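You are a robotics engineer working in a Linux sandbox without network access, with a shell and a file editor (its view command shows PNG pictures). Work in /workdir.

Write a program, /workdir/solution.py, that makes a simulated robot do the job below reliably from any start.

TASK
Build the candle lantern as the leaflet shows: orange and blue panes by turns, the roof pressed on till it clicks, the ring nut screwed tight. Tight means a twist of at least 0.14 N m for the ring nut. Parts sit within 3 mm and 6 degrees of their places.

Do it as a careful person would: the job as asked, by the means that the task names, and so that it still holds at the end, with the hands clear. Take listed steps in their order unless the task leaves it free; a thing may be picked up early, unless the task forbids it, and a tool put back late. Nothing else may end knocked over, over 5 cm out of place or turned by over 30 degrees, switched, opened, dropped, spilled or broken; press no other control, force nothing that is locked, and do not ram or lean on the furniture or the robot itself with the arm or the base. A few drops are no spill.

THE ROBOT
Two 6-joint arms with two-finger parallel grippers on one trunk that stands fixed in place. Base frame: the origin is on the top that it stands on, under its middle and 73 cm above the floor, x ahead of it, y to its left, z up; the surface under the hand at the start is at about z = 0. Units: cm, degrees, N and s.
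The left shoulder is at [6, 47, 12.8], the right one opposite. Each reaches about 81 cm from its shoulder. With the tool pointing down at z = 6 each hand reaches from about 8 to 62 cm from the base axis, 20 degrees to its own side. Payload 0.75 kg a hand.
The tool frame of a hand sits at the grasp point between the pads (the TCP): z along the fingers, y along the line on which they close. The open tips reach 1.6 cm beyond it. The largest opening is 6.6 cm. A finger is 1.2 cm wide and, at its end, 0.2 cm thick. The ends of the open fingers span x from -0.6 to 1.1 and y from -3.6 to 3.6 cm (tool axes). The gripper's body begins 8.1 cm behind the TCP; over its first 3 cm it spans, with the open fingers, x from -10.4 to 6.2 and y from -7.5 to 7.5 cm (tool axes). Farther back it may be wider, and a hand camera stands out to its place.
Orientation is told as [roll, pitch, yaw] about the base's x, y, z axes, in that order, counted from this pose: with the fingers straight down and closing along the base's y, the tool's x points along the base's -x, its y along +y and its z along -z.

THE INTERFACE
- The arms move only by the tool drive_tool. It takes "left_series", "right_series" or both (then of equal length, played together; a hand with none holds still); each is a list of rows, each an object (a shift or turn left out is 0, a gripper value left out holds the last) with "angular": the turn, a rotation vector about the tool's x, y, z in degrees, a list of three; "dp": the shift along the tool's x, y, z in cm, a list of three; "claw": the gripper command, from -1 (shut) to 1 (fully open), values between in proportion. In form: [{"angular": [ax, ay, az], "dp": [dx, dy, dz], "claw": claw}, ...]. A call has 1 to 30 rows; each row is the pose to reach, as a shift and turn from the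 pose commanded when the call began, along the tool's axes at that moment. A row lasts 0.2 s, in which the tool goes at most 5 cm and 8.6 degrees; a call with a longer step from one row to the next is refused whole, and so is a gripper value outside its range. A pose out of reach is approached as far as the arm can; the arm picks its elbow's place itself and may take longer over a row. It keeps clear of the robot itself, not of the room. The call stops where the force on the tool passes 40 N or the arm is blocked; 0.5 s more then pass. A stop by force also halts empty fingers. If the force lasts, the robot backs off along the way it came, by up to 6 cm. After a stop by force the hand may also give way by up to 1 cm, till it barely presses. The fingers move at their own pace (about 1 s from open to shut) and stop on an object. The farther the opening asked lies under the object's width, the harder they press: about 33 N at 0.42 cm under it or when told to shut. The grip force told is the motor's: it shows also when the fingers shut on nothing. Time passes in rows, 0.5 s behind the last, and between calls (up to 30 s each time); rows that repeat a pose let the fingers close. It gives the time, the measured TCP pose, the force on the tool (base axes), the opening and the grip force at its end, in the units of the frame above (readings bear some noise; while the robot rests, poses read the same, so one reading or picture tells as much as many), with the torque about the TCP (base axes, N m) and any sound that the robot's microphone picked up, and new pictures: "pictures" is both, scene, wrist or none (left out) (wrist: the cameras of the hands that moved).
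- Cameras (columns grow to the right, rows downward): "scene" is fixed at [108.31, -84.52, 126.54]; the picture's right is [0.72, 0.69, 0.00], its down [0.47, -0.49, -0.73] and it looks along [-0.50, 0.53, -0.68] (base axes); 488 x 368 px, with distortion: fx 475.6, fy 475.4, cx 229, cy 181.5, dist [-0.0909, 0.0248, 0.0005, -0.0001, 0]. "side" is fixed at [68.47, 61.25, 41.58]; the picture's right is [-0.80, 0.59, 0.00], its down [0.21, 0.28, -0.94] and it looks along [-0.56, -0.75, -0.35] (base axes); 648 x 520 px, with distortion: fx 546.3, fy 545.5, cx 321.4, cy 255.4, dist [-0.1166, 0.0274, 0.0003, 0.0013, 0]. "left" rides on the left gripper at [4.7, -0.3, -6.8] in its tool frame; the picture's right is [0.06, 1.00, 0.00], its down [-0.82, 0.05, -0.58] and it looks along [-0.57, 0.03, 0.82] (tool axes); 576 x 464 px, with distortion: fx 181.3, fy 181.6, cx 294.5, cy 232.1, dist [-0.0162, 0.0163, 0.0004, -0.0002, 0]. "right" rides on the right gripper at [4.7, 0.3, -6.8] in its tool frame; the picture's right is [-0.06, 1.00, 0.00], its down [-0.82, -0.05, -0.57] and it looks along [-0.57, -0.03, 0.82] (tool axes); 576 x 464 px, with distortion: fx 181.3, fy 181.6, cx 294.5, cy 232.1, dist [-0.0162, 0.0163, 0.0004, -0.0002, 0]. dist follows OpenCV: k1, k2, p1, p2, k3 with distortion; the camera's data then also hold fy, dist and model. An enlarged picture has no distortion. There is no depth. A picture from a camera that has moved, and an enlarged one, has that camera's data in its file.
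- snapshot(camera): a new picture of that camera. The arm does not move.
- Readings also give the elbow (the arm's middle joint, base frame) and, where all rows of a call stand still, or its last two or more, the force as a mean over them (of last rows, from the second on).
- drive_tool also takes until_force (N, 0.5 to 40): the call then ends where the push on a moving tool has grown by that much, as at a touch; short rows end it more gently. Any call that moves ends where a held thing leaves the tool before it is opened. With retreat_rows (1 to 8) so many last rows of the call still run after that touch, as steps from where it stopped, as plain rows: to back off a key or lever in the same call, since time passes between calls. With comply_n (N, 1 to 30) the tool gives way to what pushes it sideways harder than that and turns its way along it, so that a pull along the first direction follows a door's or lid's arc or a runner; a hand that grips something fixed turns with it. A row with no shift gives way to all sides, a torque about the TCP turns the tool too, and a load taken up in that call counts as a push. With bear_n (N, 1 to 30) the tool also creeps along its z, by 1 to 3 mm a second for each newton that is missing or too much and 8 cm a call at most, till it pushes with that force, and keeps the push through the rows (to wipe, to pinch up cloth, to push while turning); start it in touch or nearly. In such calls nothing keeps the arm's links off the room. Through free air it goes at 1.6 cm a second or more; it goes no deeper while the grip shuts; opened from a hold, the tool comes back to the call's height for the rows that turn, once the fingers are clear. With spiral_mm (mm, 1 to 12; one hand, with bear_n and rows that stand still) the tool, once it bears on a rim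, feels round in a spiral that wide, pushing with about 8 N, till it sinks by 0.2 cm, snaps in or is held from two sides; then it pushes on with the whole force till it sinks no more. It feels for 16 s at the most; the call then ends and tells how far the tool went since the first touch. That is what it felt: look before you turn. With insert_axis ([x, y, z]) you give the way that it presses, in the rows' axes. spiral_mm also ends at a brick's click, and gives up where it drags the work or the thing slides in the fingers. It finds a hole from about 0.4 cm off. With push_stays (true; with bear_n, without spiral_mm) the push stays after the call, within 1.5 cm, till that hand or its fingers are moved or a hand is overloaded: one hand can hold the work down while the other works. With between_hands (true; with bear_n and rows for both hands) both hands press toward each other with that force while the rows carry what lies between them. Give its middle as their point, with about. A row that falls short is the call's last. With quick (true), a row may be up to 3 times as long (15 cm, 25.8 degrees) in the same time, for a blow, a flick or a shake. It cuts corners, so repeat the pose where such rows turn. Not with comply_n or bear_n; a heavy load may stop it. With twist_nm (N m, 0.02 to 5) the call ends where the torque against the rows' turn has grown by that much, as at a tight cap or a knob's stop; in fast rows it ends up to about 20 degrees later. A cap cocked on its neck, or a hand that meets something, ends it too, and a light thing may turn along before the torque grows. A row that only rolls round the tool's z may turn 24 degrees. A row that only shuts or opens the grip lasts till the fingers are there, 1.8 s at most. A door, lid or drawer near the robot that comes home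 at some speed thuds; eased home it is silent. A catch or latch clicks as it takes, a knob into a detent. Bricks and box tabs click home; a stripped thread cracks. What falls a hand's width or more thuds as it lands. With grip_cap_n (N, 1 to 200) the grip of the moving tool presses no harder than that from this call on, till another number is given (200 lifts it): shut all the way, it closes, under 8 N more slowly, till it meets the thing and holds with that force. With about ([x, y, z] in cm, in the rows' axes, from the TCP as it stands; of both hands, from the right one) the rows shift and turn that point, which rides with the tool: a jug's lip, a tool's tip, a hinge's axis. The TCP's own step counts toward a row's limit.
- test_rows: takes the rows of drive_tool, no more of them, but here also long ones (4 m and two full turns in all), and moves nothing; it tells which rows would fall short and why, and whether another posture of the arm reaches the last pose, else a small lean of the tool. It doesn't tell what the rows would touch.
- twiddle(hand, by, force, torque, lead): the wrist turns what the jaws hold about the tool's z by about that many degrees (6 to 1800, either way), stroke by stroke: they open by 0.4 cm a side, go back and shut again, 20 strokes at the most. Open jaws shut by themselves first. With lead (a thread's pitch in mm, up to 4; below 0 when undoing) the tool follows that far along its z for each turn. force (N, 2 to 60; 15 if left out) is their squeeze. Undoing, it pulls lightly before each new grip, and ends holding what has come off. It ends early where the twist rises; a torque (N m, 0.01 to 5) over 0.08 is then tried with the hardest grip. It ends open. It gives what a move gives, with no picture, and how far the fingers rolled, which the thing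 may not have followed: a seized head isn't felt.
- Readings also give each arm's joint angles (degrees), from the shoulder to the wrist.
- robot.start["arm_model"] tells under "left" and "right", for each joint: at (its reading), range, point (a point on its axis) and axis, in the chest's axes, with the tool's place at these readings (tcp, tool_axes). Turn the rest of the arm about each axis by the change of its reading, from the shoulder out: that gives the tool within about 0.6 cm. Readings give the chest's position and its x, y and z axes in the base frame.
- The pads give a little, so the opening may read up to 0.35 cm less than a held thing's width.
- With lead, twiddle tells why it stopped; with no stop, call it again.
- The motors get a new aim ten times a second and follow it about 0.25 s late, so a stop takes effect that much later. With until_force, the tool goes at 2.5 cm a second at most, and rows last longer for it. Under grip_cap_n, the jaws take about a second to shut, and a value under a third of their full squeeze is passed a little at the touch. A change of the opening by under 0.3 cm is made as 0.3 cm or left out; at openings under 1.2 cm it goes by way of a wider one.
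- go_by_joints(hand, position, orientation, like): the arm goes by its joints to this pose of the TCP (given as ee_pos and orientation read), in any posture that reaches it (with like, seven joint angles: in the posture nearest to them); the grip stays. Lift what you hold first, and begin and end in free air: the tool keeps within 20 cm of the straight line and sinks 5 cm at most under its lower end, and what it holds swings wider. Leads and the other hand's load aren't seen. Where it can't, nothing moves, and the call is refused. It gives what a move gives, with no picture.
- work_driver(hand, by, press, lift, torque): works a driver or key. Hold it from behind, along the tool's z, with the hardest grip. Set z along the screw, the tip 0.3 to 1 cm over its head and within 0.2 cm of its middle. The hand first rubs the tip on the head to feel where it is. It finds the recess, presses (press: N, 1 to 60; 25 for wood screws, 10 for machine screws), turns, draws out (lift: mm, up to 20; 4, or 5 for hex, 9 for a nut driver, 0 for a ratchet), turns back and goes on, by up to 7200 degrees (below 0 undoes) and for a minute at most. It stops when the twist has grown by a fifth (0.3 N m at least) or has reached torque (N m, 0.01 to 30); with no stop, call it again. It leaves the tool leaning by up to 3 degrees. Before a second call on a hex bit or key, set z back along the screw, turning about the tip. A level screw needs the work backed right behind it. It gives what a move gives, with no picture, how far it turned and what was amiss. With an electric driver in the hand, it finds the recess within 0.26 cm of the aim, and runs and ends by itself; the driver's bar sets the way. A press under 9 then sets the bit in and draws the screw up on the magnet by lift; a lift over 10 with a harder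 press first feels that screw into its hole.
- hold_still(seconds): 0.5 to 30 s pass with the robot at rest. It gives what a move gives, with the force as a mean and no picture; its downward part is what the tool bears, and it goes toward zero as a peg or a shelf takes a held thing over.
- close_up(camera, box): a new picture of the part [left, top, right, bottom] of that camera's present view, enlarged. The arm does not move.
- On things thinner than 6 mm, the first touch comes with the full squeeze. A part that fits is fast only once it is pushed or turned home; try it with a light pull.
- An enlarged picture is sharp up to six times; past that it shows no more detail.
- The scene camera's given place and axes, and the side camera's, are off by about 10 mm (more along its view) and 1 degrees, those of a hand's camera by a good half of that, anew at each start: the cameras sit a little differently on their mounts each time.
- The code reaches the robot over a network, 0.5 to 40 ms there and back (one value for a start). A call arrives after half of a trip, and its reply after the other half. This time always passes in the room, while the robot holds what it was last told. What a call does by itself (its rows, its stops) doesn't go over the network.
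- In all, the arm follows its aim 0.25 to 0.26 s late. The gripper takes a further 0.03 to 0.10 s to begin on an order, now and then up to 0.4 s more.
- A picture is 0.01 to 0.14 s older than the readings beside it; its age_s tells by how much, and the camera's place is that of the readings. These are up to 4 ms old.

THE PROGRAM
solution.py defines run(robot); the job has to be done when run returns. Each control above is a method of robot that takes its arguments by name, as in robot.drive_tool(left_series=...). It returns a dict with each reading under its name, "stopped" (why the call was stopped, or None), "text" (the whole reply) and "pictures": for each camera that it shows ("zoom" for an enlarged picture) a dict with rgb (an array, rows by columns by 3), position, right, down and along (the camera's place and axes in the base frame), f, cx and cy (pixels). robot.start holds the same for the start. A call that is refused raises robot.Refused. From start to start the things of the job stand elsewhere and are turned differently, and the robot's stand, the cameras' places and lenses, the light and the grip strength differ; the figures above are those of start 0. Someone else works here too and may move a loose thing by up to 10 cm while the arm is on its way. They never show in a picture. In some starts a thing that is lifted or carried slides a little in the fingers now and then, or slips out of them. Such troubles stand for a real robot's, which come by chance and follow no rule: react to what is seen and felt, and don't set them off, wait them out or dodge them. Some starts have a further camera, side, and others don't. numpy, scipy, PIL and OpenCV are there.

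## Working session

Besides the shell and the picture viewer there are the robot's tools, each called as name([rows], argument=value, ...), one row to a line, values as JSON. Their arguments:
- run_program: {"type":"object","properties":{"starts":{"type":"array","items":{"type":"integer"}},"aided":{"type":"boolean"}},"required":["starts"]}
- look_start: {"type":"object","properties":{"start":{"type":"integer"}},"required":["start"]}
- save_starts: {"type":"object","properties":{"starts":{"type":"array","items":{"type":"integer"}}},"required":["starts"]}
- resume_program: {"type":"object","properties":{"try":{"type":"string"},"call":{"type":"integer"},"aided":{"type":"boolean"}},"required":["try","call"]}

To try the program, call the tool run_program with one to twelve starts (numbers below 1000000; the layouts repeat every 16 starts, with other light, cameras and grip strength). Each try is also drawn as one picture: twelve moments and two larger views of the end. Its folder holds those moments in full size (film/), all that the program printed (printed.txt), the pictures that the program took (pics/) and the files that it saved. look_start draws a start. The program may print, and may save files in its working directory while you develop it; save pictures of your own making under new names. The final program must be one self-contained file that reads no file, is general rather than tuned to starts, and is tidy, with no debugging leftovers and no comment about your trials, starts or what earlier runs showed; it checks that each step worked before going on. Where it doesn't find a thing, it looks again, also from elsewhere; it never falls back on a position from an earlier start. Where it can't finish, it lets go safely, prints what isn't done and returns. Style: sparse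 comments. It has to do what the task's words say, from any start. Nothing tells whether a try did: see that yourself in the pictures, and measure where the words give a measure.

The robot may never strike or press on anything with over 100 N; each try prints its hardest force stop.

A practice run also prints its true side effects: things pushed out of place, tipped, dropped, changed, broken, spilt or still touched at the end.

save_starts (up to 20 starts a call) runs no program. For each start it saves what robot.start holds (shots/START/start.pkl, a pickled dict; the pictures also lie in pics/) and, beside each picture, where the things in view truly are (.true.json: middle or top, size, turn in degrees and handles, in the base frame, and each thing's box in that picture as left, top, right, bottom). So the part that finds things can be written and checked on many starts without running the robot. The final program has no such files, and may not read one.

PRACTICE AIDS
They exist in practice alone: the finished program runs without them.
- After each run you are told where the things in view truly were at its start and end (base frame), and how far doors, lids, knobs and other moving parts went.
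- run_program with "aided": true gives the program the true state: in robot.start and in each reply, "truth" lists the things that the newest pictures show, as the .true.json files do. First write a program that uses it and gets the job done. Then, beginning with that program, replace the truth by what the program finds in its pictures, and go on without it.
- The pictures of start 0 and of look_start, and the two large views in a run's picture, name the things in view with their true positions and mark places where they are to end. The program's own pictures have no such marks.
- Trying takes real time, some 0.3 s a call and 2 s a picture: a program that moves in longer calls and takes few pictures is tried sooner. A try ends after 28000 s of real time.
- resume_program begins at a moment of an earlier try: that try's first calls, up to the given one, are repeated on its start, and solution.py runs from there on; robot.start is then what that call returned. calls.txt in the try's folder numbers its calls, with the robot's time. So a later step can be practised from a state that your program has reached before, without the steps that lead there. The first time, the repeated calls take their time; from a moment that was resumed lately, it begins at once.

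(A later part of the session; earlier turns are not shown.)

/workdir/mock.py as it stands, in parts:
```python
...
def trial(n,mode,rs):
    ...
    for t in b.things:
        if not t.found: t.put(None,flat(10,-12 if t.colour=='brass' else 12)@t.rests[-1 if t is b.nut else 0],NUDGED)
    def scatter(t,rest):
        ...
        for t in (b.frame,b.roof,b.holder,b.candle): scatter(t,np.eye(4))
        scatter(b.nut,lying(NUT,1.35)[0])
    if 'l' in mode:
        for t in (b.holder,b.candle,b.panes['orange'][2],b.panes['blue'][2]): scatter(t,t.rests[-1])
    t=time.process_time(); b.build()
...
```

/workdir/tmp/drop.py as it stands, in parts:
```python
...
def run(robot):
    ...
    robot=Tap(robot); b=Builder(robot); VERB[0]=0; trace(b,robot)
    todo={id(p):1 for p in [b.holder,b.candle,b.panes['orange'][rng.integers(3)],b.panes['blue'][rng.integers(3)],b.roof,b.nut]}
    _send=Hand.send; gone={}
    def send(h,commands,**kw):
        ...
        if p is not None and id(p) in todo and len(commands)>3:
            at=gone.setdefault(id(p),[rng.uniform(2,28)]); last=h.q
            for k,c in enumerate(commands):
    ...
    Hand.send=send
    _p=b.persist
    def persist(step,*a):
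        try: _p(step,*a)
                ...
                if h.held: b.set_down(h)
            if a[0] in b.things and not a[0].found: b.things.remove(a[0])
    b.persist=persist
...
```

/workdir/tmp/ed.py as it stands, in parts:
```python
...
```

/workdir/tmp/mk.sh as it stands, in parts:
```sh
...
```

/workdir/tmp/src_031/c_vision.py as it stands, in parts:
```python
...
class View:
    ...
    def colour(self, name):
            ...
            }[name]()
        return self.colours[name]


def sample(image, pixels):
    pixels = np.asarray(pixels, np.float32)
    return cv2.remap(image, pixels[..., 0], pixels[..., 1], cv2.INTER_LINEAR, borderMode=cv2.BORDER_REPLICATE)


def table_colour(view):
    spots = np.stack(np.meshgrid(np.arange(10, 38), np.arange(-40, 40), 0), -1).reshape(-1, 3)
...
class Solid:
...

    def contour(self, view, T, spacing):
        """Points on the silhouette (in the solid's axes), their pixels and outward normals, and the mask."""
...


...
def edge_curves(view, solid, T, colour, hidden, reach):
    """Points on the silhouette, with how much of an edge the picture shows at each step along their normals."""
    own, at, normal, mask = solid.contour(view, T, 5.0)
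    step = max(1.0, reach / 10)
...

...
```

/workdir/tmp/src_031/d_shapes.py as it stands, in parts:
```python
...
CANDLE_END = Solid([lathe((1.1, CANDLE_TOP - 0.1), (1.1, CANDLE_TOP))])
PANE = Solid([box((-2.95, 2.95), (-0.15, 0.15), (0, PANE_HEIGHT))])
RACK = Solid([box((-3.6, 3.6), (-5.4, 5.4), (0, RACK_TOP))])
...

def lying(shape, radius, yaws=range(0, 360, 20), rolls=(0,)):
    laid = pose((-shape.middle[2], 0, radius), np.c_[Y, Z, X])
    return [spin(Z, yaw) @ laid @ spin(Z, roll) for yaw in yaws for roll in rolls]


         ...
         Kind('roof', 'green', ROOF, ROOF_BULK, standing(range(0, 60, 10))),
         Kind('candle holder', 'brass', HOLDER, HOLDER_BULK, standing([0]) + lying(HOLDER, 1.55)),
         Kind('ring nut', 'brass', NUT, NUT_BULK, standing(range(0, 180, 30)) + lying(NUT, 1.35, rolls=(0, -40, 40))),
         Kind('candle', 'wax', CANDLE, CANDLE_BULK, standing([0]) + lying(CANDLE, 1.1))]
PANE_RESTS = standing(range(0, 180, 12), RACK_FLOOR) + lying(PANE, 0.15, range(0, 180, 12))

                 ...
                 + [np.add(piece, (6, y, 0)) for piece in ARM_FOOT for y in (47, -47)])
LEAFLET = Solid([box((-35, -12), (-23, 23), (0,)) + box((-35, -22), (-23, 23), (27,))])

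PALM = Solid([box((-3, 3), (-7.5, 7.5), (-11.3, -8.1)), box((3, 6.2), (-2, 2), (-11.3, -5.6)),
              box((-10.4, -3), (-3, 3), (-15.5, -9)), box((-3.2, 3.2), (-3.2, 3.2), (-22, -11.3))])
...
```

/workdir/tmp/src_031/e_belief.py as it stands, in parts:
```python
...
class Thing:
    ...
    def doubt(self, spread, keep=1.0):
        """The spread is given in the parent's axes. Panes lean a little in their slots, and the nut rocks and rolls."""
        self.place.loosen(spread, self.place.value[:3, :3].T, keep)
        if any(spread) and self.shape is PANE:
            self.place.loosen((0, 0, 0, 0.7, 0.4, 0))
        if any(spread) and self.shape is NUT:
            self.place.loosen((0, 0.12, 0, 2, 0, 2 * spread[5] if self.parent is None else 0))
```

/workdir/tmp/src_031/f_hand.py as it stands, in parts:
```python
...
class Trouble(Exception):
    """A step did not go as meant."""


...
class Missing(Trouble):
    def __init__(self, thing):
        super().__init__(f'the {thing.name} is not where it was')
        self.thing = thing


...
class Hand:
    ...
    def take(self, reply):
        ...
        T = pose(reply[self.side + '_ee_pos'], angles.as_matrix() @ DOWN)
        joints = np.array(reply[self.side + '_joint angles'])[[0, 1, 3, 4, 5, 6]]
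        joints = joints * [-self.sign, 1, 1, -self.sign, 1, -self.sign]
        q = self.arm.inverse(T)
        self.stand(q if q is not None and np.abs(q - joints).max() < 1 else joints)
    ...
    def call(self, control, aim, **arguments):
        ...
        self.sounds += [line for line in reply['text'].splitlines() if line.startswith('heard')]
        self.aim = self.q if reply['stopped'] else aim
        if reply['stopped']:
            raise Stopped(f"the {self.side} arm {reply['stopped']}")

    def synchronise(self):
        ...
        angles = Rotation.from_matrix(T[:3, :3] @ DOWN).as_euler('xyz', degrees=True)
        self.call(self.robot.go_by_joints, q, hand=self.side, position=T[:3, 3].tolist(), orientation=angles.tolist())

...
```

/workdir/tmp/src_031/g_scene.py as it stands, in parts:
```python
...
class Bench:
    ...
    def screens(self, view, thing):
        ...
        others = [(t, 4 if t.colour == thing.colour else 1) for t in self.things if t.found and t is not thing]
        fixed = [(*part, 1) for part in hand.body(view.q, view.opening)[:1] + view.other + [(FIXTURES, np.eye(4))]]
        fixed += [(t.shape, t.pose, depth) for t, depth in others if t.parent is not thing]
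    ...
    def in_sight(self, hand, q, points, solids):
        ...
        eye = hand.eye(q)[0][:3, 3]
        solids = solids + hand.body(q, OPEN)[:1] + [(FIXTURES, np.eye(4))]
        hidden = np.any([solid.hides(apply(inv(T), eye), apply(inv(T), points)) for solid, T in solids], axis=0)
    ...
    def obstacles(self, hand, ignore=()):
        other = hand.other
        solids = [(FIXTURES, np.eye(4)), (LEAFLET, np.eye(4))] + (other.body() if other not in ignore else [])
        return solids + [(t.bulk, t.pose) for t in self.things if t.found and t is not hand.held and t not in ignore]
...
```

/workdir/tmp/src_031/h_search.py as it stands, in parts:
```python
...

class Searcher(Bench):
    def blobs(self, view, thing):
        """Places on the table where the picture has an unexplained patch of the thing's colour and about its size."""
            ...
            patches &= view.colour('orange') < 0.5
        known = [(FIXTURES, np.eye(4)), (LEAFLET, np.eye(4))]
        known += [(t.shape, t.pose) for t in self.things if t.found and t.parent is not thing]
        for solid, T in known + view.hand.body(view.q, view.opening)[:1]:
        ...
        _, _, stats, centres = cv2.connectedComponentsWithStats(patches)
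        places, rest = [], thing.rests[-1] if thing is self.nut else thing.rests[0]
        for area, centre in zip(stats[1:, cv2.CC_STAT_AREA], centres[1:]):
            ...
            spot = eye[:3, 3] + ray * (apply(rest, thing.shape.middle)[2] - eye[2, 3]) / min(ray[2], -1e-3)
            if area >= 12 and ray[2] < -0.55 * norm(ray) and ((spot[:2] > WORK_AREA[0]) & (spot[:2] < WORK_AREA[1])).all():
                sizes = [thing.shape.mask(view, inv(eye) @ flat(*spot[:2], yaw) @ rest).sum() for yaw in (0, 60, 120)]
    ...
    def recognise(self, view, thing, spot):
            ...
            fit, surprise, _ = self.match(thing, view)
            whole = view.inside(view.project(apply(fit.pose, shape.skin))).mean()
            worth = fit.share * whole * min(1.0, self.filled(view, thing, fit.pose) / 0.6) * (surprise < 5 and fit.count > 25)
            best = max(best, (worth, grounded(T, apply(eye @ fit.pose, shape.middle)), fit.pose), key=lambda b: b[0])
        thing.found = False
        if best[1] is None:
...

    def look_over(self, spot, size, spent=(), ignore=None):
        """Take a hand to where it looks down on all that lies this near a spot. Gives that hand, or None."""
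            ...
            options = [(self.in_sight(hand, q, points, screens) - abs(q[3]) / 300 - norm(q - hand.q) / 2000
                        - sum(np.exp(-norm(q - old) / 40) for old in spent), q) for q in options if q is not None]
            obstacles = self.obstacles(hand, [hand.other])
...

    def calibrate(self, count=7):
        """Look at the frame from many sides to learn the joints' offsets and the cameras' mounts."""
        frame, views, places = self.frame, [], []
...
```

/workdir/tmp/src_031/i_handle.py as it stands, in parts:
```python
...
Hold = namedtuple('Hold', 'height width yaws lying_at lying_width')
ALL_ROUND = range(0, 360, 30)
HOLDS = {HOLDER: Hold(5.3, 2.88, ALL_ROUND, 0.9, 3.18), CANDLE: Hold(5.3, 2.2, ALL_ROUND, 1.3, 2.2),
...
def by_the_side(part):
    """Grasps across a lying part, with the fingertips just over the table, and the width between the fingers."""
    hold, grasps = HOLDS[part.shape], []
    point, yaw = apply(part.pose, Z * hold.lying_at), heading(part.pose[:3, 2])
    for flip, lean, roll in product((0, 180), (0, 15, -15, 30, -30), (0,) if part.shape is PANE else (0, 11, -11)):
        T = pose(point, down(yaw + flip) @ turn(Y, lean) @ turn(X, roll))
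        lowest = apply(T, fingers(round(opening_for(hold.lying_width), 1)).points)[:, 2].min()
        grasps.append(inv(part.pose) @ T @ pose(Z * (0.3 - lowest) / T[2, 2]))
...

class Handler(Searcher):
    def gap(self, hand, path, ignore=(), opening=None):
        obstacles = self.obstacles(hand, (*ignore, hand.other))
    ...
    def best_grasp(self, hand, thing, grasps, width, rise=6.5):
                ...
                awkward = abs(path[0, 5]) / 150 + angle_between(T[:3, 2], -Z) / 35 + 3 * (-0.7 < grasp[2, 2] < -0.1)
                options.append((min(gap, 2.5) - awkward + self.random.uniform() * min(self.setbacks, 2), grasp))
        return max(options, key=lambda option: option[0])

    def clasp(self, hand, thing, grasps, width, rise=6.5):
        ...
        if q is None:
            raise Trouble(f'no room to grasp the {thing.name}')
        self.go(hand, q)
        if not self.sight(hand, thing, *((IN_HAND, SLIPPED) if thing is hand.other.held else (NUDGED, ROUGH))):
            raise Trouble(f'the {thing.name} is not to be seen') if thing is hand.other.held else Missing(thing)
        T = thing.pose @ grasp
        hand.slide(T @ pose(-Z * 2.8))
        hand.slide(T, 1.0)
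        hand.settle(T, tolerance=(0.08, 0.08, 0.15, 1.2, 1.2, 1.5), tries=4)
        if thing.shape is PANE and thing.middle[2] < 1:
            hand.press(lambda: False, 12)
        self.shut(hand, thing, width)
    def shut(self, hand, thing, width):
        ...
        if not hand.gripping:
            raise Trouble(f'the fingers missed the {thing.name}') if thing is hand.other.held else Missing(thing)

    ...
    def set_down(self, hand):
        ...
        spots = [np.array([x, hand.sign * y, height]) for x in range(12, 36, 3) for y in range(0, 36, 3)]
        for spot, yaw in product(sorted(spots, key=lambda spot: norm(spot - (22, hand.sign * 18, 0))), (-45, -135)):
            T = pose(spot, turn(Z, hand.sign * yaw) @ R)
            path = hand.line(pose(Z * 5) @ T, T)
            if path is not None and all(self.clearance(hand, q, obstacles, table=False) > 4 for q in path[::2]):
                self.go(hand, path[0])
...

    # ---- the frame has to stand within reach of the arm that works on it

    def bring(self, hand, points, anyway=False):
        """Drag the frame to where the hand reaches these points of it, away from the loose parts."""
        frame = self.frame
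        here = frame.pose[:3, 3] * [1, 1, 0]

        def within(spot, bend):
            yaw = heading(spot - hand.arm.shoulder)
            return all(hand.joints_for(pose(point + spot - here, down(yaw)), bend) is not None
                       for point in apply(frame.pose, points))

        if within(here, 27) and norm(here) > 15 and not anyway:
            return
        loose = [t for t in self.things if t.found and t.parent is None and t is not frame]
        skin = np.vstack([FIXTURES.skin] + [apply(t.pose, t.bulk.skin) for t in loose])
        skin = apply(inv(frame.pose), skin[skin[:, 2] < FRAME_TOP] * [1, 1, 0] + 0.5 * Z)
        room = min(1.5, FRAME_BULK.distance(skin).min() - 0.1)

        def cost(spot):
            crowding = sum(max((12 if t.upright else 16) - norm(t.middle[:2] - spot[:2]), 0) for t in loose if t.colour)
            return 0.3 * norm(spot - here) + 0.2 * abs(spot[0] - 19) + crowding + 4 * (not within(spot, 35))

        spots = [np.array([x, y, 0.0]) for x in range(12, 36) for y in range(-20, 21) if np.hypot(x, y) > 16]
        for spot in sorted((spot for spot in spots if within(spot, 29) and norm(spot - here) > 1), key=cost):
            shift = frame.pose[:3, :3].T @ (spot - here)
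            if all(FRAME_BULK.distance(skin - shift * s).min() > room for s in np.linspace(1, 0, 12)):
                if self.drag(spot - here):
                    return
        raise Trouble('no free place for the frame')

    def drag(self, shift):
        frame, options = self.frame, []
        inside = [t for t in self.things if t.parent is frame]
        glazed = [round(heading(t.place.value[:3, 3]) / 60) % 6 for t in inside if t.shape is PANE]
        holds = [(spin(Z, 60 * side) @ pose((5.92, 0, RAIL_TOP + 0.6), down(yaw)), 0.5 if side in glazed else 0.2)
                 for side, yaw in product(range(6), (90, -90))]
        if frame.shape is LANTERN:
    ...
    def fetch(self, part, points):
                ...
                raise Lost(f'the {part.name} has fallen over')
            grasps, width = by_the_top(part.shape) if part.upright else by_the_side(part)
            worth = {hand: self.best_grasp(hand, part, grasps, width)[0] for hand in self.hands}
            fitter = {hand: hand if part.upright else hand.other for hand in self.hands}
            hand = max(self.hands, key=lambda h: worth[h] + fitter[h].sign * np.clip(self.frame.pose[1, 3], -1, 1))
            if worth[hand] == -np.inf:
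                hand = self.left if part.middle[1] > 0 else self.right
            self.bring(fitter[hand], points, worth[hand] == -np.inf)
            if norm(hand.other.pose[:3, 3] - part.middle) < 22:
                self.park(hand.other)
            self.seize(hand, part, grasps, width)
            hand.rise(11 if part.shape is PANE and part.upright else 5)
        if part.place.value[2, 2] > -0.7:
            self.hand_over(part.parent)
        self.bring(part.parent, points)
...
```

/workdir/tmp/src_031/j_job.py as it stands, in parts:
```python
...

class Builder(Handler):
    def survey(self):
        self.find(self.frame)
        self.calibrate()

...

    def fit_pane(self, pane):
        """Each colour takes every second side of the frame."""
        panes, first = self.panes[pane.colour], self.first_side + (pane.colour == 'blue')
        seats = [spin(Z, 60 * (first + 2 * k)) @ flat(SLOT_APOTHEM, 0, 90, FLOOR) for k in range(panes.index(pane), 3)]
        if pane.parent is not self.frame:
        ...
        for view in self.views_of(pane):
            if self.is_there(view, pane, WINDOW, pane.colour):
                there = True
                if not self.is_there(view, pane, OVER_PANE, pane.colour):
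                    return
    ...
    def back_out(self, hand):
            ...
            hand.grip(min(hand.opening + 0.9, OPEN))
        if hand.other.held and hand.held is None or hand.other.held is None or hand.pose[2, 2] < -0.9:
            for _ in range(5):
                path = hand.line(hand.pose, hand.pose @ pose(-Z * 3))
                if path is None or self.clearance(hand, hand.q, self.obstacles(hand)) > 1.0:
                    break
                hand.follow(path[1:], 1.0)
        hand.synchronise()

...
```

```bash
cd /workdir && cat > tmp/e1.py <<'E'
import sys; sys.path.insert(0,'tmp')
from ed import sub
sub('d_shapes','''def lying(shape, radius, yaws=range(0, 360, 20), rolls=(0,)):
    laid = pose((-shape.middle[2], 0, radius), np.c_[Y, Z, X])
    return [spin(Z, yaw) @ laid @ spin(Z, roll) for yaw in yaws for roll in rolls]
''','''def lying(shape, *attitudes):
    """Poses on the table, turned all round, for each (pitch from upright, roll about the shape's own axis)."""
    turned = [spin(Y, pitch) @ spin(Z, 90 + roll) @ pose(-shape.middle) for pitch, roll in attitudes]
    return [flat(0, 0, yaw, -apply(T, shape.points)[:, 2].min()) @ T for T in turned for yaw in range(0, 360, 20)]
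''')
sub('d_shapes',"lying(HOLDER, 1.55)","lying(HOLDER, (90, 0))")
sub('d_shapes',"Kind('ring nut', 'brass', NUT, NUT_BULK, standing(range(0, 180, 30)) + lying(NUT, 1.35, rolls=(0, -40, 40))),",
 "Kind('ring nut', 'brass', NUT, NUT_BULK,\n              lying(NUT, (90, 0), (90, -40), (90, 40), (109, 0)) + standing(range(0, 180, 30))),")
sub('d_shapes',"lying(CANDLE, 1.1)","lying(CANDLE, (90, 0))")
sub('d_shapes',"lying(PANE, 0.15, range(0, 180, 12))","lying(PANE, (90, 0), (105, 0), (90, 27), (90, 90))")
sub('e_belief','''Panes lean a little in their slots, and the nut rocks and rolls."""''','''Panes lean, fallen ones widely, and the nut rocks and rolls."""''')
sub('e_belief','''            self.place.loosen((0, 0, 0, 0.7, 0.4, 0))
''','''            fallen = self.parent is None and not self.upright and not keep
            self.place.loosen((0.4, 0.8, 0.4, 7, 7, 7) if fallen else (0, 0, 0, 0.7, 0.4, 0))
''')
sub('f_hand','''    """A step did not go as meant."""
''','''    """A step did not go as meant; `thing` is what should be looked at before it is tried again."""

    def __init__(self, message, thing=None):
        super().__init__(message)
        self.thing = thing
''')
sub('f_hand','''is not where it was')
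        self.thing = thing
''','''is not where it was', thing)
''')
sub('f_hand','''        joints = np.array(reply[self.side + '_joint angles'])[[0, 1, 3, 4, 5, 6]]
        joints = joints * [-self.sign, 1, 1, -self.sign, 1, -self.sign]
''','''        self.posture = list(reply[self.side + '_joint angles'])
        joints = np.delete(self.posture, 2) * [-self.sign, 1, 1, -self.sign, 1, -self.sign]
''')
sub('f_hand','''        self.aim = self.q if reply['stopped'] else aim
        if reply['stopped']:
            raise Stopped(f"the {self.side} arm {reply['stopped']}")
''','''        stop = reply['stopped'] or np.abs(aim - self.q).max() > 6 and norm(self.force) < 12 and 'fell short'
        self.aim = self.q if stop else aim
        if stop:
            raise Stopped(f'the {self.side} arm {stop}')
''')
sub('f_hand',"orientation=angles.tolist())","orientation=angles.tolist(),\n                  like=self.posture)")
sub('h_search',"thing.rests[-1] if thing is self.nut else thing.rests[0]","thing.rests[0]")
sub('h_search',"((spot[:2] > WORK_AREA[0]) & (spot[:2] < WORK_AREA[1])).all():","in_work_area(spot):")
sub('h_search','''class Searcher(Bench):
''','''def in_work_area(point, margin=0.0):
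    return ((point[:2] > WORK_AREA[0] + margin) & (point[:2] < WORK_AREA[1] - margin)).all()


class Searcher(Bench):
    def room(self, thing, points):
        """How far these points of a thing are from all else that stands on the table."""
        solids = [(t.shape, t.pose) for t in self.things if t.found and thing not in (t, t.parent)]
        return min(solid.distance(apply(inv(T), points)).min() for solid, T in solids + FIXED)

''')
sub('h_search','''        known = [(FIXTURES, np.eye(4)), (LEAFLET, np.eye(4))]
        known += [''','''        known = FIXED + [''')
sub('h_search','''            whole = view.inside(view.project(apply(fit.pose, shape.skin))).mean()
            worth = fit.share * whole * min(1.0, self.filled(view, thing, fit.pose) / 0.6) * (surprise < 5 and fit.count > 25)
            best = max(best, (worth, grounded(T, apply(eye @ fit.pose, shape.middle)), fit.pose), key=lambda b: b[0])
''','''            T = grounded(T, apply(eye @ fit.pose, shape.middle))
            if surprise < 5 and fit.count > 25 and self.room(thing, apply(T, [shape.middle])) > 0:
                whole = view.inside(view.project(apply(fit.pose, shape.skin))).mean()
                unscreened = fit.count / max(len(shape.contour(view, fit.pose)[0]), 1)
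                worth = fit.share * whole * min(1.0, unscreened / 0.55) * min(1.0, self.filled(view, thing, fit.pose) / 0.6)
                best = max(best, (worth, T, fit.pose), key=lambda b: b[0])
''')
sub('c_vision',"def contour(self, view, T, spacing):","def contour(self, view, T, spacing=5.0):")
sub('c_vision',"solid.contour(view, T, 5.0)","solid.contour(view, T)")
sub('d_shapes','''(-23, 23), (27,))])
''','''(-23, 23), (27,))])
FIXED = [(FIXTURES, np.eye(4)), (LEAFLET, np.eye(4))]
''')
sub('g_scene',"solids = [(FIXTURES, np.eye(4)), (LEAFLET, np.eye(4))] + (other.body()","solids = FIXED + (other.body()")
sub('g_scene',"view.other + [(FIXTURES, np.eye(4))]]","view.other + FIXED[:1]]")
sub('g_scene',"hand.body(q, OPEN)[:1] + [(FIXTURES, np.eye(4))]","hand.body(q, OPEN)[:1] + FIXED[:1]")
sub('h_search',"spent=(), ignore=None):","spent=(), ignore=None, across=(0, 0, 0)):")
sub('h_search','''                        - sum(np.exp(-norm(q - old) / 40)''','''                        - abs((hand.eye(q)[0][:3, 3] - spot) @ across) / 8
                        - sum(np.exp(-norm(q - old) / 40)''')
sub('h_search','''    def calibrate(self, count=7):
''','''    def find_wick(self):
        """The ends of a lying candle differ only by the wick, a dark streak. Put the pose's top at that end."""
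        candle, spent, streaks = self.candle, [], np.zeros(2)
        ends = np.eye(4), pose(Z * 5.6, turn(X, 180))
        for _ in range(3):
            hand = self.look_over(candle.middle, 5.0, spent, candle, across=candle.pose[:3, 2])
            view = hand and self.look_at(hand, candle, margin=1.5)
            if not (view and self.observe(candle, view, NUDGED, ROUGH)):
                raise Missing(candle)
            streaks += [view.streak(apply(inv(hand.eye()[0]) @ candle.pose @ end, WICK)) for end in ends]
            spent.append(hand.q)
        candle.put(None, candle.pose @ ends[streaks.argmax()], NUDGED)

    def calibrate(self, count=7):
''')
sub('d_shapes','''PANE = Solid(''','''WICK = np.outer(np.linspace(5.95, 6.25, 5), Z)
PANE = Solid(''')
sub('c_vision','''        return self.colours[name]
''','''        return self.colours[name]

    def streak(self, points):
        """How much darker the picture is along a row of points than on either side of it."""
        aside = np.cross(points[0], points[1])
        lines = self.project(points + np.linspace(-0.28, 0.28, 9)[:, None, None] * aside / norm(aside))
        light = np.median(sample(self.light, lines), axis=1)
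        return np.clip(min(light[0], light[-1]) - light[3:6].min(), 0, 0.3)
''')
sub('i_handle',"ALL_ROUND = range(0, 360, 30)","ALL_ROUND = range(0, 360, 20)")
sub('i_handle','''    hold, grasps = HOLDS[part.shape], []
''','''    hold, grasps = HOLDS[part.shape], []
    if part.shape is PANE and abs(part.pose[2, 0]) > 0.8:  # it stands on a long edge
        side = pose(Z * hold.lying_at, turn(Y, 90 * np.sign(part.pose[2, 0])))
        return [side @ pose(Z * 2.75, down(yaw)) for yaw in hold.yaws], hold.width
''')
sub('i_handle','''                options.append((min(gap, 2.5) - awkward + self.random.uniform() * min(self.setbacks, 2), grasp))
''','''                chance = self.random.uniform() * min(self.setbacks, 2)
                options.append((min(gap, 2.5) - awkward - overfolded(path) + chance, grasp))
''')
sub('i_handle',"f'no room to grasp the {thing.name}')","f'no room to grasp the {thing.name}', thing)")
sub('i_handle','''            raise Trouble(f'the {thing.name} is not to be seen') if thing is hand.other.held else Missing(thing)
        T = thing.pose @ grasp
''','''            raise Missing(thing)
        T = thing.pose @ grasp
        if thing.parent is None and not thing.upright:  # its roll may have been seen anew
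            T = min((thing.pose @ g for g in by_the_side(thing)[0]), key=lambda T: norm(rotvec(T @ inv(hand.pose))))
''')
sub('i_handle','''        if thing.shape is PANE and thing.middle[2] < 1:
''','''        if norm(hand.pose[:3, 3] - T[:3, 3]) > 0.7:
            raise Trouble(f'the {hand.side} hand does not get to the {thing.name}', thing)
        if thing.shape is PANE and thing.middle[2] < 1:
''')
sub('i_handle',"missed the {thing.name}') if thing is hand.other.held else Missing(thing)","missed the {thing.name}', thing)")
sub('i_handle','''        for spot, yaw in product(sorted(spots, key=lambda spot: norm(spot - (22, hand.sign * 18, 0))), (-45, -135)):
''','''        spots.sort(key=lambda spot: norm(spot - (22, hand.sign * 18, 0)))
        for margin, spot, yaw in product((4.0, 1.0), spots, (-45, -135)):
''')
sub('i_handle',"table=False) > 4 for q in path[::2]):","table=False) > margin for q in path[::2]):")
sub('i_handle','''    # ---- the frame has to stand''','''    def rake(self, pane):
        """Draw a fallen pane by the fingertips off what it leans on or lies against. Tells whether that was possible."""
        skin, options = apply(pane.pose, PANE.skin), []
        for way in map(toward, ALL_ROUND):
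            rooms = [self.room(pane, skin + way * distance) for distance in (0, 1, 2, 4, 6, 8)]
            if min(rooms) < rooms[0] - 0.2 or not in_work_area(pane.middle + way * 8, 9):
                continue
            spot = min(apply(pane.pose, box((-1.6, 0, 1.6), (0,), (1.5, 5, 8.5))), key=lambda p: p[2] - 0.1 * p @ way)
            for hand, yaw in product(self.hands, range(0, 360, 45)):
                T = pose(spot + Z * 1.8, down(yaw))
                paths = [hand.line(pose(Z * 4) @ T, T, 2.0), hand.line(T, pose(way * 8) @ T, 2.0)]
                if all(path is not None and overfolded(path) < 1 for path in paths):
                    gap = self.gap(hand, np.vstack(paths), (pane,), 0)
                    if gap > 0.5:
                        options.append((rooms[-1] + min(gap, 2.5) + self.random.uniform() * self.setbacks, hand, T, way))
        if not options:
            return False
        _, hand, T, way = max(options, key=lambda option: option[0])
        hand.grip(0)
        self.go(hand, hand.joints_for(pose(Z * 4) @ T, bend=10.0))
        hand.slide(pose(Z * 0.8) @ T, 1.0)
        hand.press(lambda: False, 7)
        hand.slide(pose((*(T[:2, 3] + way[:2] * 8), 1.3), T[:3, :3]), 0.6)
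        hand.rise(6)
        pane.put(None, pose(way * 8) @ pane.pose, ROUGH)
        return True

    # ---- the frame has to stand''')
sub('i_handle','''class Handler(Searcher):
''','''def overfolded(path):
    """By how much the elbow bends past where the hand, as it is rolled, comes too near the upper arm."""
    return max((path[:, 2] - 156 + np.minimum(np.abs(wrap(path[:, 5], 180)), 45) / 5).max(), 0)


class Handler(Searcher):
''')
sub('i_handle','''        spots = [np.array([x, y, 0.0]) for x in range(12, 36) for y in range(-20, 21) if np.hypot(x, y) > 16]
        for spot in sorted((spot for spot in spots if within(spot, 29) and norm(spot - here) > 1), key=cost):
            shift = frame.pose[:3, :3].T @ (spot - here)
            if all(FRAME_BULK.distance(skin - shift * s).min() > room for s in np.linspace(1, 0, 12)):
                if self.drag(spot - here):
                    return
''','''        def clear(a, b):
            return all(FRAME_BULK.distance(skin - (spot - here) @ frame.pose[:3, :3]).min() > room
                       for spot in np.linspace(b, a, 12))

        spots = [np.array([x, y, 0.0]) for x in range(12, 36) for y in range(-20, 21) if np.hypot(x, y) > 16]
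        goals = sorted((spot for spot in spots if within(spot, 29) and norm(spot - here) > 1), key=cost)
        if any(clear(here, goal) and self.drag(goal - here) for goal in goals):
            return
        for via in sorted((spot for spot in spots[::5] if norm(spot - here) > 3), key=lambda spot: norm(spot - here)):
            if clear(here, via) and any(clear(via, goal) for goal in goals[::4]) and self.drag(via - here):
                raise Trouble('the frame has to go round a part')
''')
sub('i_handle','''            grasps, width = by_the_top(part.shape) if part.upright else by_the_side(part)
''','''            if part is self.candle and not part.upright:
                self.find_wick()
            grasps, width = by_the_top(part.shape) if part.upright else by_the_side(part)
''')
sub('i_handle','''            if worth[hand] == -np.inf:
                hand = self.left if part.middle[1] > 0 else self.right
            self.bring(fitter[hand], points, worth[hand] == -np.inf)
''','''            flat_pane = part.shape is PANE and abs(part.pose[2, 1]) > 0.6
            if flat_pane and (worth[hand] < -1 or part.middle[2] > 0.9) and self.rake(part):
                raise Missing(part)
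            cramped = worth[hand] == -np.inf
            if cramped:
                hand = self.left if part.middle[1] > 0 else self.right
            self.bring(fitter[hand], points, cramped and norm((part.middle - self.frame.middle)[:2]) < 20)
''')
sub('i_handle','''part.upright else 5)
''','''part.upright else 5)
            hand.synchronise()
''')
sub('j_job','''    def fit_pane(self, pane):
        """Each colour takes every second side of the frame."""
        panes, first = self.panes[pane.colour], self.first_side + (pane.colour == 'blue')
''','''    def fit_pane(self, colour, number):
        """Each colour takes every second side of the frame. A fallen pane waits till its rack is empty."""
        panes, first = self.panes[colour], self.first_side + (colour == 'blue')
        panes[number:] = sorted(panes[number:], key=lambda pane: (pane.parent is None, pane.slot is None))
        pane = panes[number]
''')
sub('j_job',"range(panes.index(pane), 3)","range(number, 3)")
sub('j_job',"WINDOW, pane.colour)","WINDOW, colour)"); sub('j_job',"OVER_PANE, pane.colour)","OVER_PANE, colour)")
sub('j_job','''        for colour, panes in self.panes.items():
            for k, pane in enumerate(panes):
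                yield f'{colour} pane {k + 1}', self.fit_pane, pane
''','''        for colour, number in product(self.panes, range(3)):
            yield f'{colour} pane {number + 1}', self.fit_pane, colour, number
''')
sub('j_job','''        if hand.other.held and hand.held is None or hand.other.held is None or hand.pose[2, 2] < -0.9:
            for _ in range(5):
                path = hand.line(hand.pose, hand.pose @ pose(-Z * 3))
                if path is None or self.clearance(hand, hand.q, self.obstacles(hand)) > 1.0:
                    break
                hand.follow(path[1:], 1.0)
''','''        for _ in range(5):
            path = hand.line(hand.pose, hand.pose @ pose(-Z * 3))
            if path is None or self.clearance(hand, hand.q, self.obstacles(hand)) > 1.0:
                break
            hand.follow(path[1:], 1.0)
''')
sub('j_job',"if isinstance(trouble, Missing) else []","if trouble.thing and trouble.thing.parent not in self.hands else []")
sub('j_job','''class Builder(Handler):
''','''class Builder(Handler):
    first_side = None  # the side of the frame that takes the first pane, known once the parts are found

''')
sub('j_job',"steps, self.first_side = list(self.steps()), None","steps = list(self.steps())")
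E
python3 tmp/e1.py
sed -i 's/t.rests\[-1 if t is b.nut else 0\]/t.rests[0]/; s/lying(NUT,1.35)\[0\]/b.nut.rests[0]/; s/scatter(t,t.rests\[-1\])/scatter(t,t.rests[-1] if t.shape is not PANE else lying(PANE,[(90,0),(90,90)][n%2])[0])/; s/^Builder.survey=.*/Builder.survey=lambda b: None\nSearcher.find_wick=lambda b: None/' mock.py
python3 - <<'E'
from offline import *
# wick streak on the logged lying candles (model end first)
for s in (110,112,114,115):
    d=load(f'031_start{s}')
    for i,l in enumerate(d['log']):
        f=[f for f in l.get('fits',[]) if f[0]==4 and f[2]>.8 and abs((l['eye']@f[1])[2,2])<.3 and (l['eye']@f[1])[2,3]<2]
        if f:
            v=view(l); T=f[-1][1]; ray=apply(T,CANDLE.middle)
            print(s,i,'along %.2f'%(ray@T[:3,2]/norm(ray)),[round(float(v.streak(apply(T@e,WICK))),2) for e in (np.eye(4),pose(Z*5.6,turn(X,180)))])
E
```

```text
110 44 along -0.52 [0.3, 0.0]
110 45 along 0.07 [0.3, 0.0]
112 45 along -0.43 [0.0, 0.0]
112 46 along 0.09 [0.0, 0.3]
114 43 along -0.29 [0.0, 0.0]
114 44 along -0.45 [0.3, 0.01]
115 46 along -0.32 [0.0, 0.0]
115 47 along -0.22 [0.0, 0.0]
```

```bash
cd /workdir && bash tmp/mk.sh - 0 15
```

```text
1 0  calls 312 looks 72 cpu 20 hold:r drag(20,-3) cand:l drag(19,5) roof:l sep84/d31 nut:r nut:l~48
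1 1  calls 296 looks 70 cpu 20 hold:r cand:r drag(18,5) roof:l sep65/d38 nut:r nut:l~44
1 2  calls 313 looks 72 cpu 22 hold:r cand:l drag(19,-3) drag(18,4) roof:l sep91/d39 nut:r nut:l~53
1 3  calls 312 looks 72 cpu 22 hold:r drag(20,-3) cand:l drag(19,4) roof:l sep89/d41 nut:r nut:l~47
1 4  calls 311 looks 72 cpu 22 hold:r cand:l drag(19,-4) drag(18,5) roof:l sep84/d31 nut:r nut:l~53
1 5  calls 314 looks 72 cpu 21 hold:r cand:l drag(26,-6) drag(19,6) roof:l sep67/d37 nut:r~19 nut:l~61
1 6  calls 290 looks 70 cpu 16 hold:r cand:r drag(29,10) roof:l sep75/d29 nut:r nut:l~48
1 7  calls 310 looks 72 cpu 21 hold:r cand:l drag(19,-3) drag(19,5) roof:l sep74/d36 nut:r nut:l~44
1 8  calls 314 looks 72 cpu 19 hold:r cand:l drag(24,-6) drag(25,8) roof:l sep66/d28 nut:r~32 nut:l~57
1 9  calls 327 looks 74 cpu 21 hold:r drag(20,-3) cand:l drag(19,-5) drag(18,5) roof:l sep65/d41 nut:r nut:l~54
1 10  calls 301 looks 70 cpu 22 hold:r cand:l drag(19,5) roof:l sep80/d38 nut:r nut:l~51
1 11  calls 312 looks 72 cpu 23 hold:r cand:l drag(21,-4) drag(19,5) roof:l sep84/d31 nut:r nut:l~47
1 T: the ring nut is not where it was.
1 12  calls 318 looks 74 cpu 22 hold:r cand:r drag(21,5) roof:l sep52/d33 nut:r~19 nut:r nut:l~48
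1 13  calls 306 looks 72 cpu 23 hold:r cand:r drag(20,-4) drag(18,4) roof:l sep81/d33 nut:r~18 nut:l~58
1 14  calls 293 looks 70 cpu 19 hold:r cand:r drag(19,5) roof:l sep62/d36 nut:r~11 nut:l~47
1 15  calls 324 looks 74 cpu 20 hold:r drag(20,-3) cand:l drag(19,-5) drag(19,5) roof:l sep64/d37 nut:r~11 nut:l~48
```

```bash
cd /workdir && python3 - <<'E'
from offline import *
for s,i,e in ((110,44,0),(110,45,0),(112,45,1),(112,46,1),(114,43,1),(115,46,1),(115,47,1)):
    d=load(f'031_start{s}'); l=d['log'][i]
    f=[f for f in l.get('fits',[]) if f[0]==4 and f[2]>.8 and abs((l['eye']@f[1])[2,2])<.3 and (l['eye']@f[1])[2,3]<2]
    v=view(l); T=f[-1][1]@(np.eye(4),pose(Z*5.6,turn(X,180)))[e]
    print(s,i,[round(float(v.streak(apply(T,np.outer([z-.04,z,z+.04],Z)))),2) for z in np.arange(5.6,7.0,.1)])
E
```

```text
110 44 [0.0, 0.0, 0.3, 0.3, 0.3, 0.3, 0.3, 0.3, 0.3, 0.0, 0.0, 0.01, 0.01, 0.0, 0.0]
110 45 [0.0, 0.0, 0.0, 0.3, 0.3, 0.3, 0.3, 0.3, 0.01, 0.0, 0.0, 0.0, 0.0, 0.0, 0.0]
112 45 [0.0, 0.0, 0.0, 0.0, 0.0, 0.0, 0.0, 0.15, 0.3, 0.3, 0.0, 0.0, 0.0, 0.0, 0.0]
112 46 [0.0, 0.0, 0.0, 0.02, 0.21, 0.3, 0.3, 0.3, 0.29, 0.17, 0.0, 0.0, 0.01, 0.0, 0.0]
114 43 [0.0, 0.0, 0.0, 0.0, 0.02, 0.0, 0.27, 0.3, 0.3, 0.16, 0.0, 0.0, 0.0, 0.0, 0.0]
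115 46 [0.0, 0.0, 0.0, 0.0, 0.0, 0.0, 0.3, 0.3, 0.3, 0.23, 0.0, 0.0, 0.0, 0.0, 0.0]
115 47 [0.0, 0.0, 0.0, 0.0, 0.0, 0.0, 0.3, 0.3, 0.15, 0.09, 0.01, 0.02, 0.02, 0.01, 0.0]
```

```bash
cd /workdir && python3 - <<'E'
import sys; sys.path.insert(0,'tmp')
from ed import sub
sub('d_shapes',"np.linspace(5.95, 6.25, 5)","(6.18, 6.27, 6.36)")
s=open('tmp/drop.py').read()
s=s.replace("b.panes['blue'][rng.integers(3)],b.roof,b.nut]","b.panes['blue'][rng.integers(3)],b.nut]")
s=s.replace("            if a[0] in b.things and not a[0].found: b.things.remove(a[0])","            for t in list(b.things):\n                if t.colour and not t.found: t.put(None,flat(60,0),NUDGED); t.slot=None")
s=s.replace("gone.setdefault(id(p),[rng.uniform(2,28)])","gone.setdefault(id(p),[rng.uniform(9 if p.shape is PANE else 6,30)])")
s=s.replace("    _p=b.persist\n","""    _rake=b.rake
    def rake(p):
        c=robot.calls; m=p.middle.round(1); r=_rake(p); print('RAKE',r,'c%d'%c,m,'->',p.middle.round(1),truth_of(robot,p.name,b)); return r
    b.rake=rake
    _wick=b.find_wick
    def wick():
        _wick(); print('WICK v%d'%len(LOG),b.candle.pose[:3,2].round(2))
    b.find_wick=wick
    _p=b.persist
""")
open('tmp/drop.py','w').write(s)
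E
bash tmp/mk.sh ml 16 31; cp tmp/drop.py solution.py
```

```text
1 0  calls 360 looks 84 cpu 24 hold:l~11 hold:r~54 cand:l~32 cand:r~61 drag(19,-4) pane:l~49 drag(18,3) pane:r~44 roof:l sep64/d37 nut:r nut:l~42
1 1  calls 361 looks 82 cpu 23 hold:r hold:l~59 cand:r cand:l~52 pane:l~49 drag(18,4) pane:r~50 roof:l sep74/d35 nut:r nut:l~52
1 2  calls 372 looks 86 cpu 25 hold:r~11 hold:l~46 cand:l cand:r~37 drag(16,-4) pane:l~49 drag(18,5) drag(19,-0) pane:r~48 roof:l sep63/d28 nut:l~19 nut:r~55
1 T: the frame has to go round a part.
1 3  calls 406 looks 91 cpu 26 drag(26,-12) drag(35,3) hold:r hold:l~59 cand:r~11 cand:l~55 drag(20,-5) pane:l~51 drag(18,5) drag(18,-0) pane:r~54 roof:l sep74/d28 nut:r nut:l~42
8 T: no free place for the frame.
1 Giving up: no free place for the frame. @orange pane 1
1 4  calls 75 looks 29 cpu 51 hold:r~11 hold:l~45 cand:l~32 cand:r~84
1 5  calls 390 looks 88 cpu 24 drag(16,6) hold:r~11 hold:l~47 cand:r~11 cand:l~50 drag(19,-4) pane:l~47 drag(18,5) drag(19,1) pane:r~43 roof:l sep64/d37 nut:r~11 nut:l~43
1 T: the ring nut is not where it was.
1 6  calls 440 looks 98 cpu 24 drag(21,5) hold:r hold:l~46 cand:r cand:l~44 drag(29,-9) drag(27,-3) pane:l~47 drag(25,7) drag(27,-3) pane:r~50 drag(27,1) roof:l sep58/d29 drag(27,4) nut:r~19 nut:r~11 
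1 7  calls 385 looks 86 cpu 25 hold:r~15 hold:l~81 cand:r~11 cand:l~50 drag(19,-3) pane:l~49 drag(19,5) drag(19,2) pane:r~48 roof:l sep97/d37 nut:r~11 nut:l~51
1 8  calls 385 looks 88 cpu 22 hold:r hold:l~47 cand:r~19 cand:l~52 drag(34,-13) pane:l~15 pane:r~55 drag(25,7) drag(26,2) pane:r~45 roof:l sep64/d37 drag(24,-3) nut:l~15 nut:r~53
1 9  calls 380 looks 86 cpu 23 drag(23,-2) hold:r hold:l~47 cand:l cand:r~52 drag(19,-3) pane:l~46 drag(18,4) pane:r~48 roof:l sep63/d28 nut:r nut:l~47
8 T: no free place for the frame.
1 Giving up: no free place for the frame. @orange pane 1
1 10  calls 73 looks 29 cpu 17 hold:r hold:l~36 cand:l~30 cand:r~74
1 T: the candle holder is not where it was.
1 11  calls 408 looks 92 cpu 26 hold:r~15 hold:r hold:l~48 drag(19,-1) cand:l~11 cand:r~45 drag(19,-5) drag(19,-3) pane:l~51 drag(19,3) pane:r~48 roof:l sep69/d28 nut:r nut:l~49
1 12  calls 410 looks 92 cpu 24 drag(32,2) hold:r hold:l~46 cand:r~19 cand:l~52 drag(30,-9) pane:r~49 drag(28,9) drag(32,-5) pane:r~50 drag(31,3) roof:l sep76/d31 drag(30,6) nut:r~11 nut:l~44
1 13  calls 380 looks 86 cpu 24 hold:r hold:l~51 cand:l~18 cand:r~54 drag(19,-3) pane:l~47 drag(19,5) drag(19,2) pane:r~54 roof:l sep63/d28 nut:r~11 nut:l~43
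1 14  calls 363 looks 84 cpu 24 drag(16,-4) hold:r hold:l~46 cand:l~11 cand:r~44 pane:l~53 drag(17,3) pane:r~52 roof:l sep63/d28 nut:r nut:l~44
1 15  calls 375 looks 86 cpu 24 drag(19,-3) hold:r hold:l~36 cand:l~11 cand:r~55 pane:l~52 drag(19,5) drag(19,3) pane:r~48 roof:l sep63/d28 nut:r~32 nut:l~62
```

```bash
cd /workdir && cat > tmp/why.py <<'E'
import sys; sys.path.insert(0,'/workdir')
from mock import *
import mock
_b=Handler.bring; seen=[]
def bring(b,hand,points,anyway=False):
    try: return _b(b,hand,points,anyway)
    except Trouble as t:
        if not seen: seen.append(1); print(hand.side,[(t.name[:8],t.middle.round(0).tolist()) for t in b.things if t.parent is None],np.round(apply(b.frame.pose,points),0).tolist(),b.ndrag)
        raise
Handler.bring=bring
_d=Handler.drag; Handler.ndrag=0
def drag(b,s): b.ndrag+=1; return _d(b,s)
Handler.drag=drag
for n in map(int,sys.argv[2:]): seen.clear(); trial(n%16,sys.argv[1],n)
E
python3 tmp/why.py ml 20 26 | grep -v "^Trying" | cut -c1-600; bash tmp/mk.sh m 32 63 | grep -E "T:|Giving|Error" | sort | uniq -c
```

```text
right [('frame', [15.0, 0.0, 6.0]), ('roof', [-1.0, 18.0, 4.0]), ('ring nut', [7.0, -23.0, 1.0]), ('orange p', [19.0, -28.0, 6.0]), ('orange p', [19.0, -24.0, 6.0]), ('orange p', [25.0, -15.0, 0.0]), ('rack', [19.0, -24.0, 1.0]), ('blue pan', [22.0, 24.0, 6.0]), ('blue pan', [23.0, 28.0, 6.0]), ('blue pan', [22.0, 42.0, 0.0]), ('rack', [23.0, 28.0, 1.0])] [[16.0, -5.0, 22.0], [19.0, 4.0, 22.0], [10.0, 2.0, 22.0]] 0
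Giving up: no free place for the frame. Not done: orange pane 1, orange pane 2, orange pane 3, blue pane 1, blue pane 2, blue pane 3, the roof, the ring nut.
4  calls 75 looks 29 cpu 52 hold:r~11 hold:l~45 cand:l~32 cand:r~84
right [('frame', [16.0, 1.0, 6.0]), ('roof', [8.0, 24.0, 4.0]), ('ring nut', [9.0, -28.0, 1.0]), ('orange p', [26.0, -26.0, 6.0]), ('orange p', [26.0, -22.0, 6.0]), ('orange p', [21.0, -10.0, 0.0]), ('rack', [26.0, -22.0, 1.0]), ('blue pan', [23.0, 20.0, 6.0]), ('blue pan', [22.0, 23.0, 6.0]), ('blue pan', [18.0, 36.0, 0.0]), ('rack', [22.0, 23.0, 1.0])] [[16.0, -4.0, 22.0], [21.0, 4.0, 22.0], [12.0, 5.0, 22.0]] 0
Giving up: no free place for the frame. Not done: orange pane 1, orange pane 2, orange pane 3, blue pane 1, blue pane 2, blue pane 3, the roof, the ring nut.
10  calls 73 looks 29 cpu 16 hold:r hold:l~36 cand:l~30 cand:r~74
      2 1 Giving up: no free place for the frame. @blue pane 1
      1 1 T: the ring nut is not where it was.
      2 8 T: no free place for the frame.
```

```bash
cd /workdir && bash tmp/mk.sh m 32 63 | grep -A1 "Giving" | cut -c1-120 > tmp/o3.txt; cat tmp/o3.txt; n=$(grep calls tmp/o3.txt | awk '{print $2}'); python3 tmp/why.py m $(for k in $n; do echo $((k+32)) $((k+48)); done) | grep -E "^(left|right)" | cut -c1-600
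```

```text
1 Giving up: no free place for the frame. @blue pane 1
1 14  calls 113 looks 41 cpu 67 hold:r cand:r
--
1 Giving up: no free place for the frame. @blue pane 1
1 14  calls 111 looks 41 cpu 71 hold:r cand:r
Still running in the background as job /tmp/bash_jobs.1000/a1ade7f253c2 (pid 8037).
```

```bash
cat /tmp/bash_jobs.1000/a1ade7f253c2/stdout | tail -5
```

```text
1 14  calls 111 looks 41 cpu 71 hold:r cand:r
left [('frame', [23.0, -10.0, 6.0]), ('roof', [10.0, 11.0, 4.0]), ('ring nut', [-1.0, -15.0, 1.0]), ('rack', [24.0, -37.0, 1.0]), ('blue pan', [30.0, 13.0, 6.0]), ('blue pan', [31.0, 17.0, 6.0]), ('blue pan', [32.0, 21.0, 6.0]), ('rack', [31.0, 17.0, 1.0])] [[28.0, -13.0, 22.0], [23.0, -4.0, 22.0], [18.0, -13.0, 22.0]] 0
left [('frame', [17.0, -14.0, 6.0]), ('roof', [8.0, 12.0, 4.0]), ('ring nut', [3.0, -19.0, 1.0]), ('rack', [24.0, -37.0, 1.0]), ('blue pan', [30.0, 13.0, 6.0]), ('blue pan', [31.0, 17.0, 6.0]), ('blue pan', [32.0, 21.0, 6.0]), ('rack', [31.0, 17.0, 1.0])] [[22.0, -16.0, 22.0], [16.0, -8.0, 22.0], [13.0, -17.0, 22.0]] 0
left [('frame', [23.0, -10.0, 6.0]), ('roof', [10.0, 11.0, 4.0]), ('ring nut', [-1.0, -15.0, 1.0]), ('rack', [24.0, -37.0, 1.0]), ('blue pan', [30.0, 13.0, 6.0]), ('blue pan', [31.0, 17.0, 6.0]), ('blue pan', [32.0, 21.0, 6.0]), ('rack', [31.0, 17.0, 1.0])] [[28.0, -13.0, 22.0], [23.0, -4.0, 22.0], [18.0, -13.0, 22.0]] 0
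left [('frame', [17.0, -14.0, 6.0]), ('roof', [8.0, 12.0, 4.0]), ('ring nut', [3.0, -19.0, 1.0]), ('rack', [24.0, -37.0, 1.0]), ('blue pan', [30.0, 13.0, 6.0]), ('blue pan', [31.0, 17.0, 6.0]), ('blue pan', [32.0, 21.0, 6.0]), ('rack', [31.0, 17.0, 1.0])] [[22.0, -16.0, 22.0], [16.0, -8.0, 22.0], [13.0, -17.0, 22.0]] 0
```

```bash
cd /workdir && python3 - <<'E'
s=open('src/i_handle.py').read()
a=s.index('    def bring('); z=s.index('    def drag(')
s=s[:a]+'''    def bring(self, hand, points, anyway=False):
        """Drag the frame, clear of the loose parts, to where the hand reaches these points of it, or else the first."""
        frame = self.frame
        here = frame.pose[:3, 3] * [1, 1, 0]
        loose = [t for t in self.things if t.found and t.parent is None and t is not frame]
        skin = np.vstack([FIXTURES.skin] + [apply(t.pose, t.bulk.skin) for t in loose])
        skin = apply(inv(frame.pose), skin[skin[:, 2] < FRAME_TOP] * [1, 1, 0] + 0.5 * Z)
        spots = [np.array([x, y, 0.0]) for x in range(12, 36) for y in range(-20, 21) if np.hypot(x, y) > 16]

        def within(spot, bend):
            yaw = heading(spot - hand.arm.shoulder)
            return all(hand.joints_for(pose(point + spot - here, down(yaw)), bend) is not None
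                       for point in apply(frame.pose, points))

        def cost(spot):
            crowding = sum(max((12 if t.upright else 16) - norm(t.middle[:2] - spot[:2]), 0) for t in loose if t.colour)
            return 0.3 * norm(spot - here) + 0.2 * abs(spot[0] - 19) + crowding + 4 * (not within(spot, 35))

        def clear(a, b):
            shifts = (np.linspace(b, a, 12) - here) @ frame.pose[:3, :3]
            return all(FRAME_BULK.distance(skin - shift).min() > room for shift in shifts)

        for points, bend, margin in ((points, 27, 1.5), (points[:1], 18, 0.7)):
            if within(here, bend) and norm(here) > 10 * margin and not anyway:
                return
            room = min(margin, FRAME_BULK.distance(skin).min() - 0.1)
            goals = sorted((spot for spot in spots if within(spot, bend + 2) and norm(spot - here) > 1), key=cost)
            if any(clear(here, goal) and self.drag(goal - here) for goal in goals):
                return
        for via in sorted((spot for spot in spots[::5] if norm(spot - here) > 3), key=lambda spot: norm(spot - here)):
            if clear(here, via) and any(clear(via, goal) for goal in goals[::4]) and self.drag(via - here):
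                raise Trouble('the frame has to go round a part')
        raise Trouble('no free place for the frame')

'''+s[z:]
open('src/i_handle.py','w').write(s)
E
(timeout 500 python3 tmp/why.py ml 20 26 | cut -c1-300) & timeout 500 python3 tmp/why.py m 46 62 | cut -c1-300; wait
```

```text
The lantern is built.
14  calls 296 looks 70 cpu 20 hold:r cand:r drag(25,4) roof:l sep64/d41 nut:r nut:l~48
The lantern is built.
14  calls 295 looks 70 cpu 19 hold:r cand:r drag(22,5) roof:l sep58/d38 nut:r nut:l~54
The lantern is built.
4  calls 363 looks 84 cpu 28 hold:r~11 hold:l~45 cand:l~32 cand:r~84 drag(16,-2) pane:r~30 pane:l~57 drag(17,2) pane:r~50 roof:l sep64/d37 nut:r nut:l~42
right [('frame', [16.0, 1.0, 6.0]), ('roof', [8.0, 24.0, 4.0]), ('ring nut', [9.0, -28.0, 1.0]), ('orange p', [26.0, -22.0, 6.0]), ('orange p', [21.0, -10.0, 0.0]), ('rack', [26.0, -22.0, 1.0]), ('blue pan', [23.0, 20.0, 6.0]), ('blue pan', [22.0, 23.0, 6.0]), ('blue pan', [18.0, 36.0, 0.0]), ('rack
Trying again: no free place for the frame.
Trying again: no free place for the frame.
Trying again: no free place for the frame.
Trying again: no free place for the frame.
Trying again: no free place for the frame.
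Trying again: no free place for the frame.
Trying again: no free place for the frame.
Trying again: no free place for the frame.
Giving up: no free place for the frame. Not done: orange pane 2, orange pane 3, blue pane 1, blue pane 2, blue pane 3, the roof, the ring nut.
10  calls 94 looks 35 cpu 25 hold:r hold:l~36 cand:l~30 cand:r~74
```

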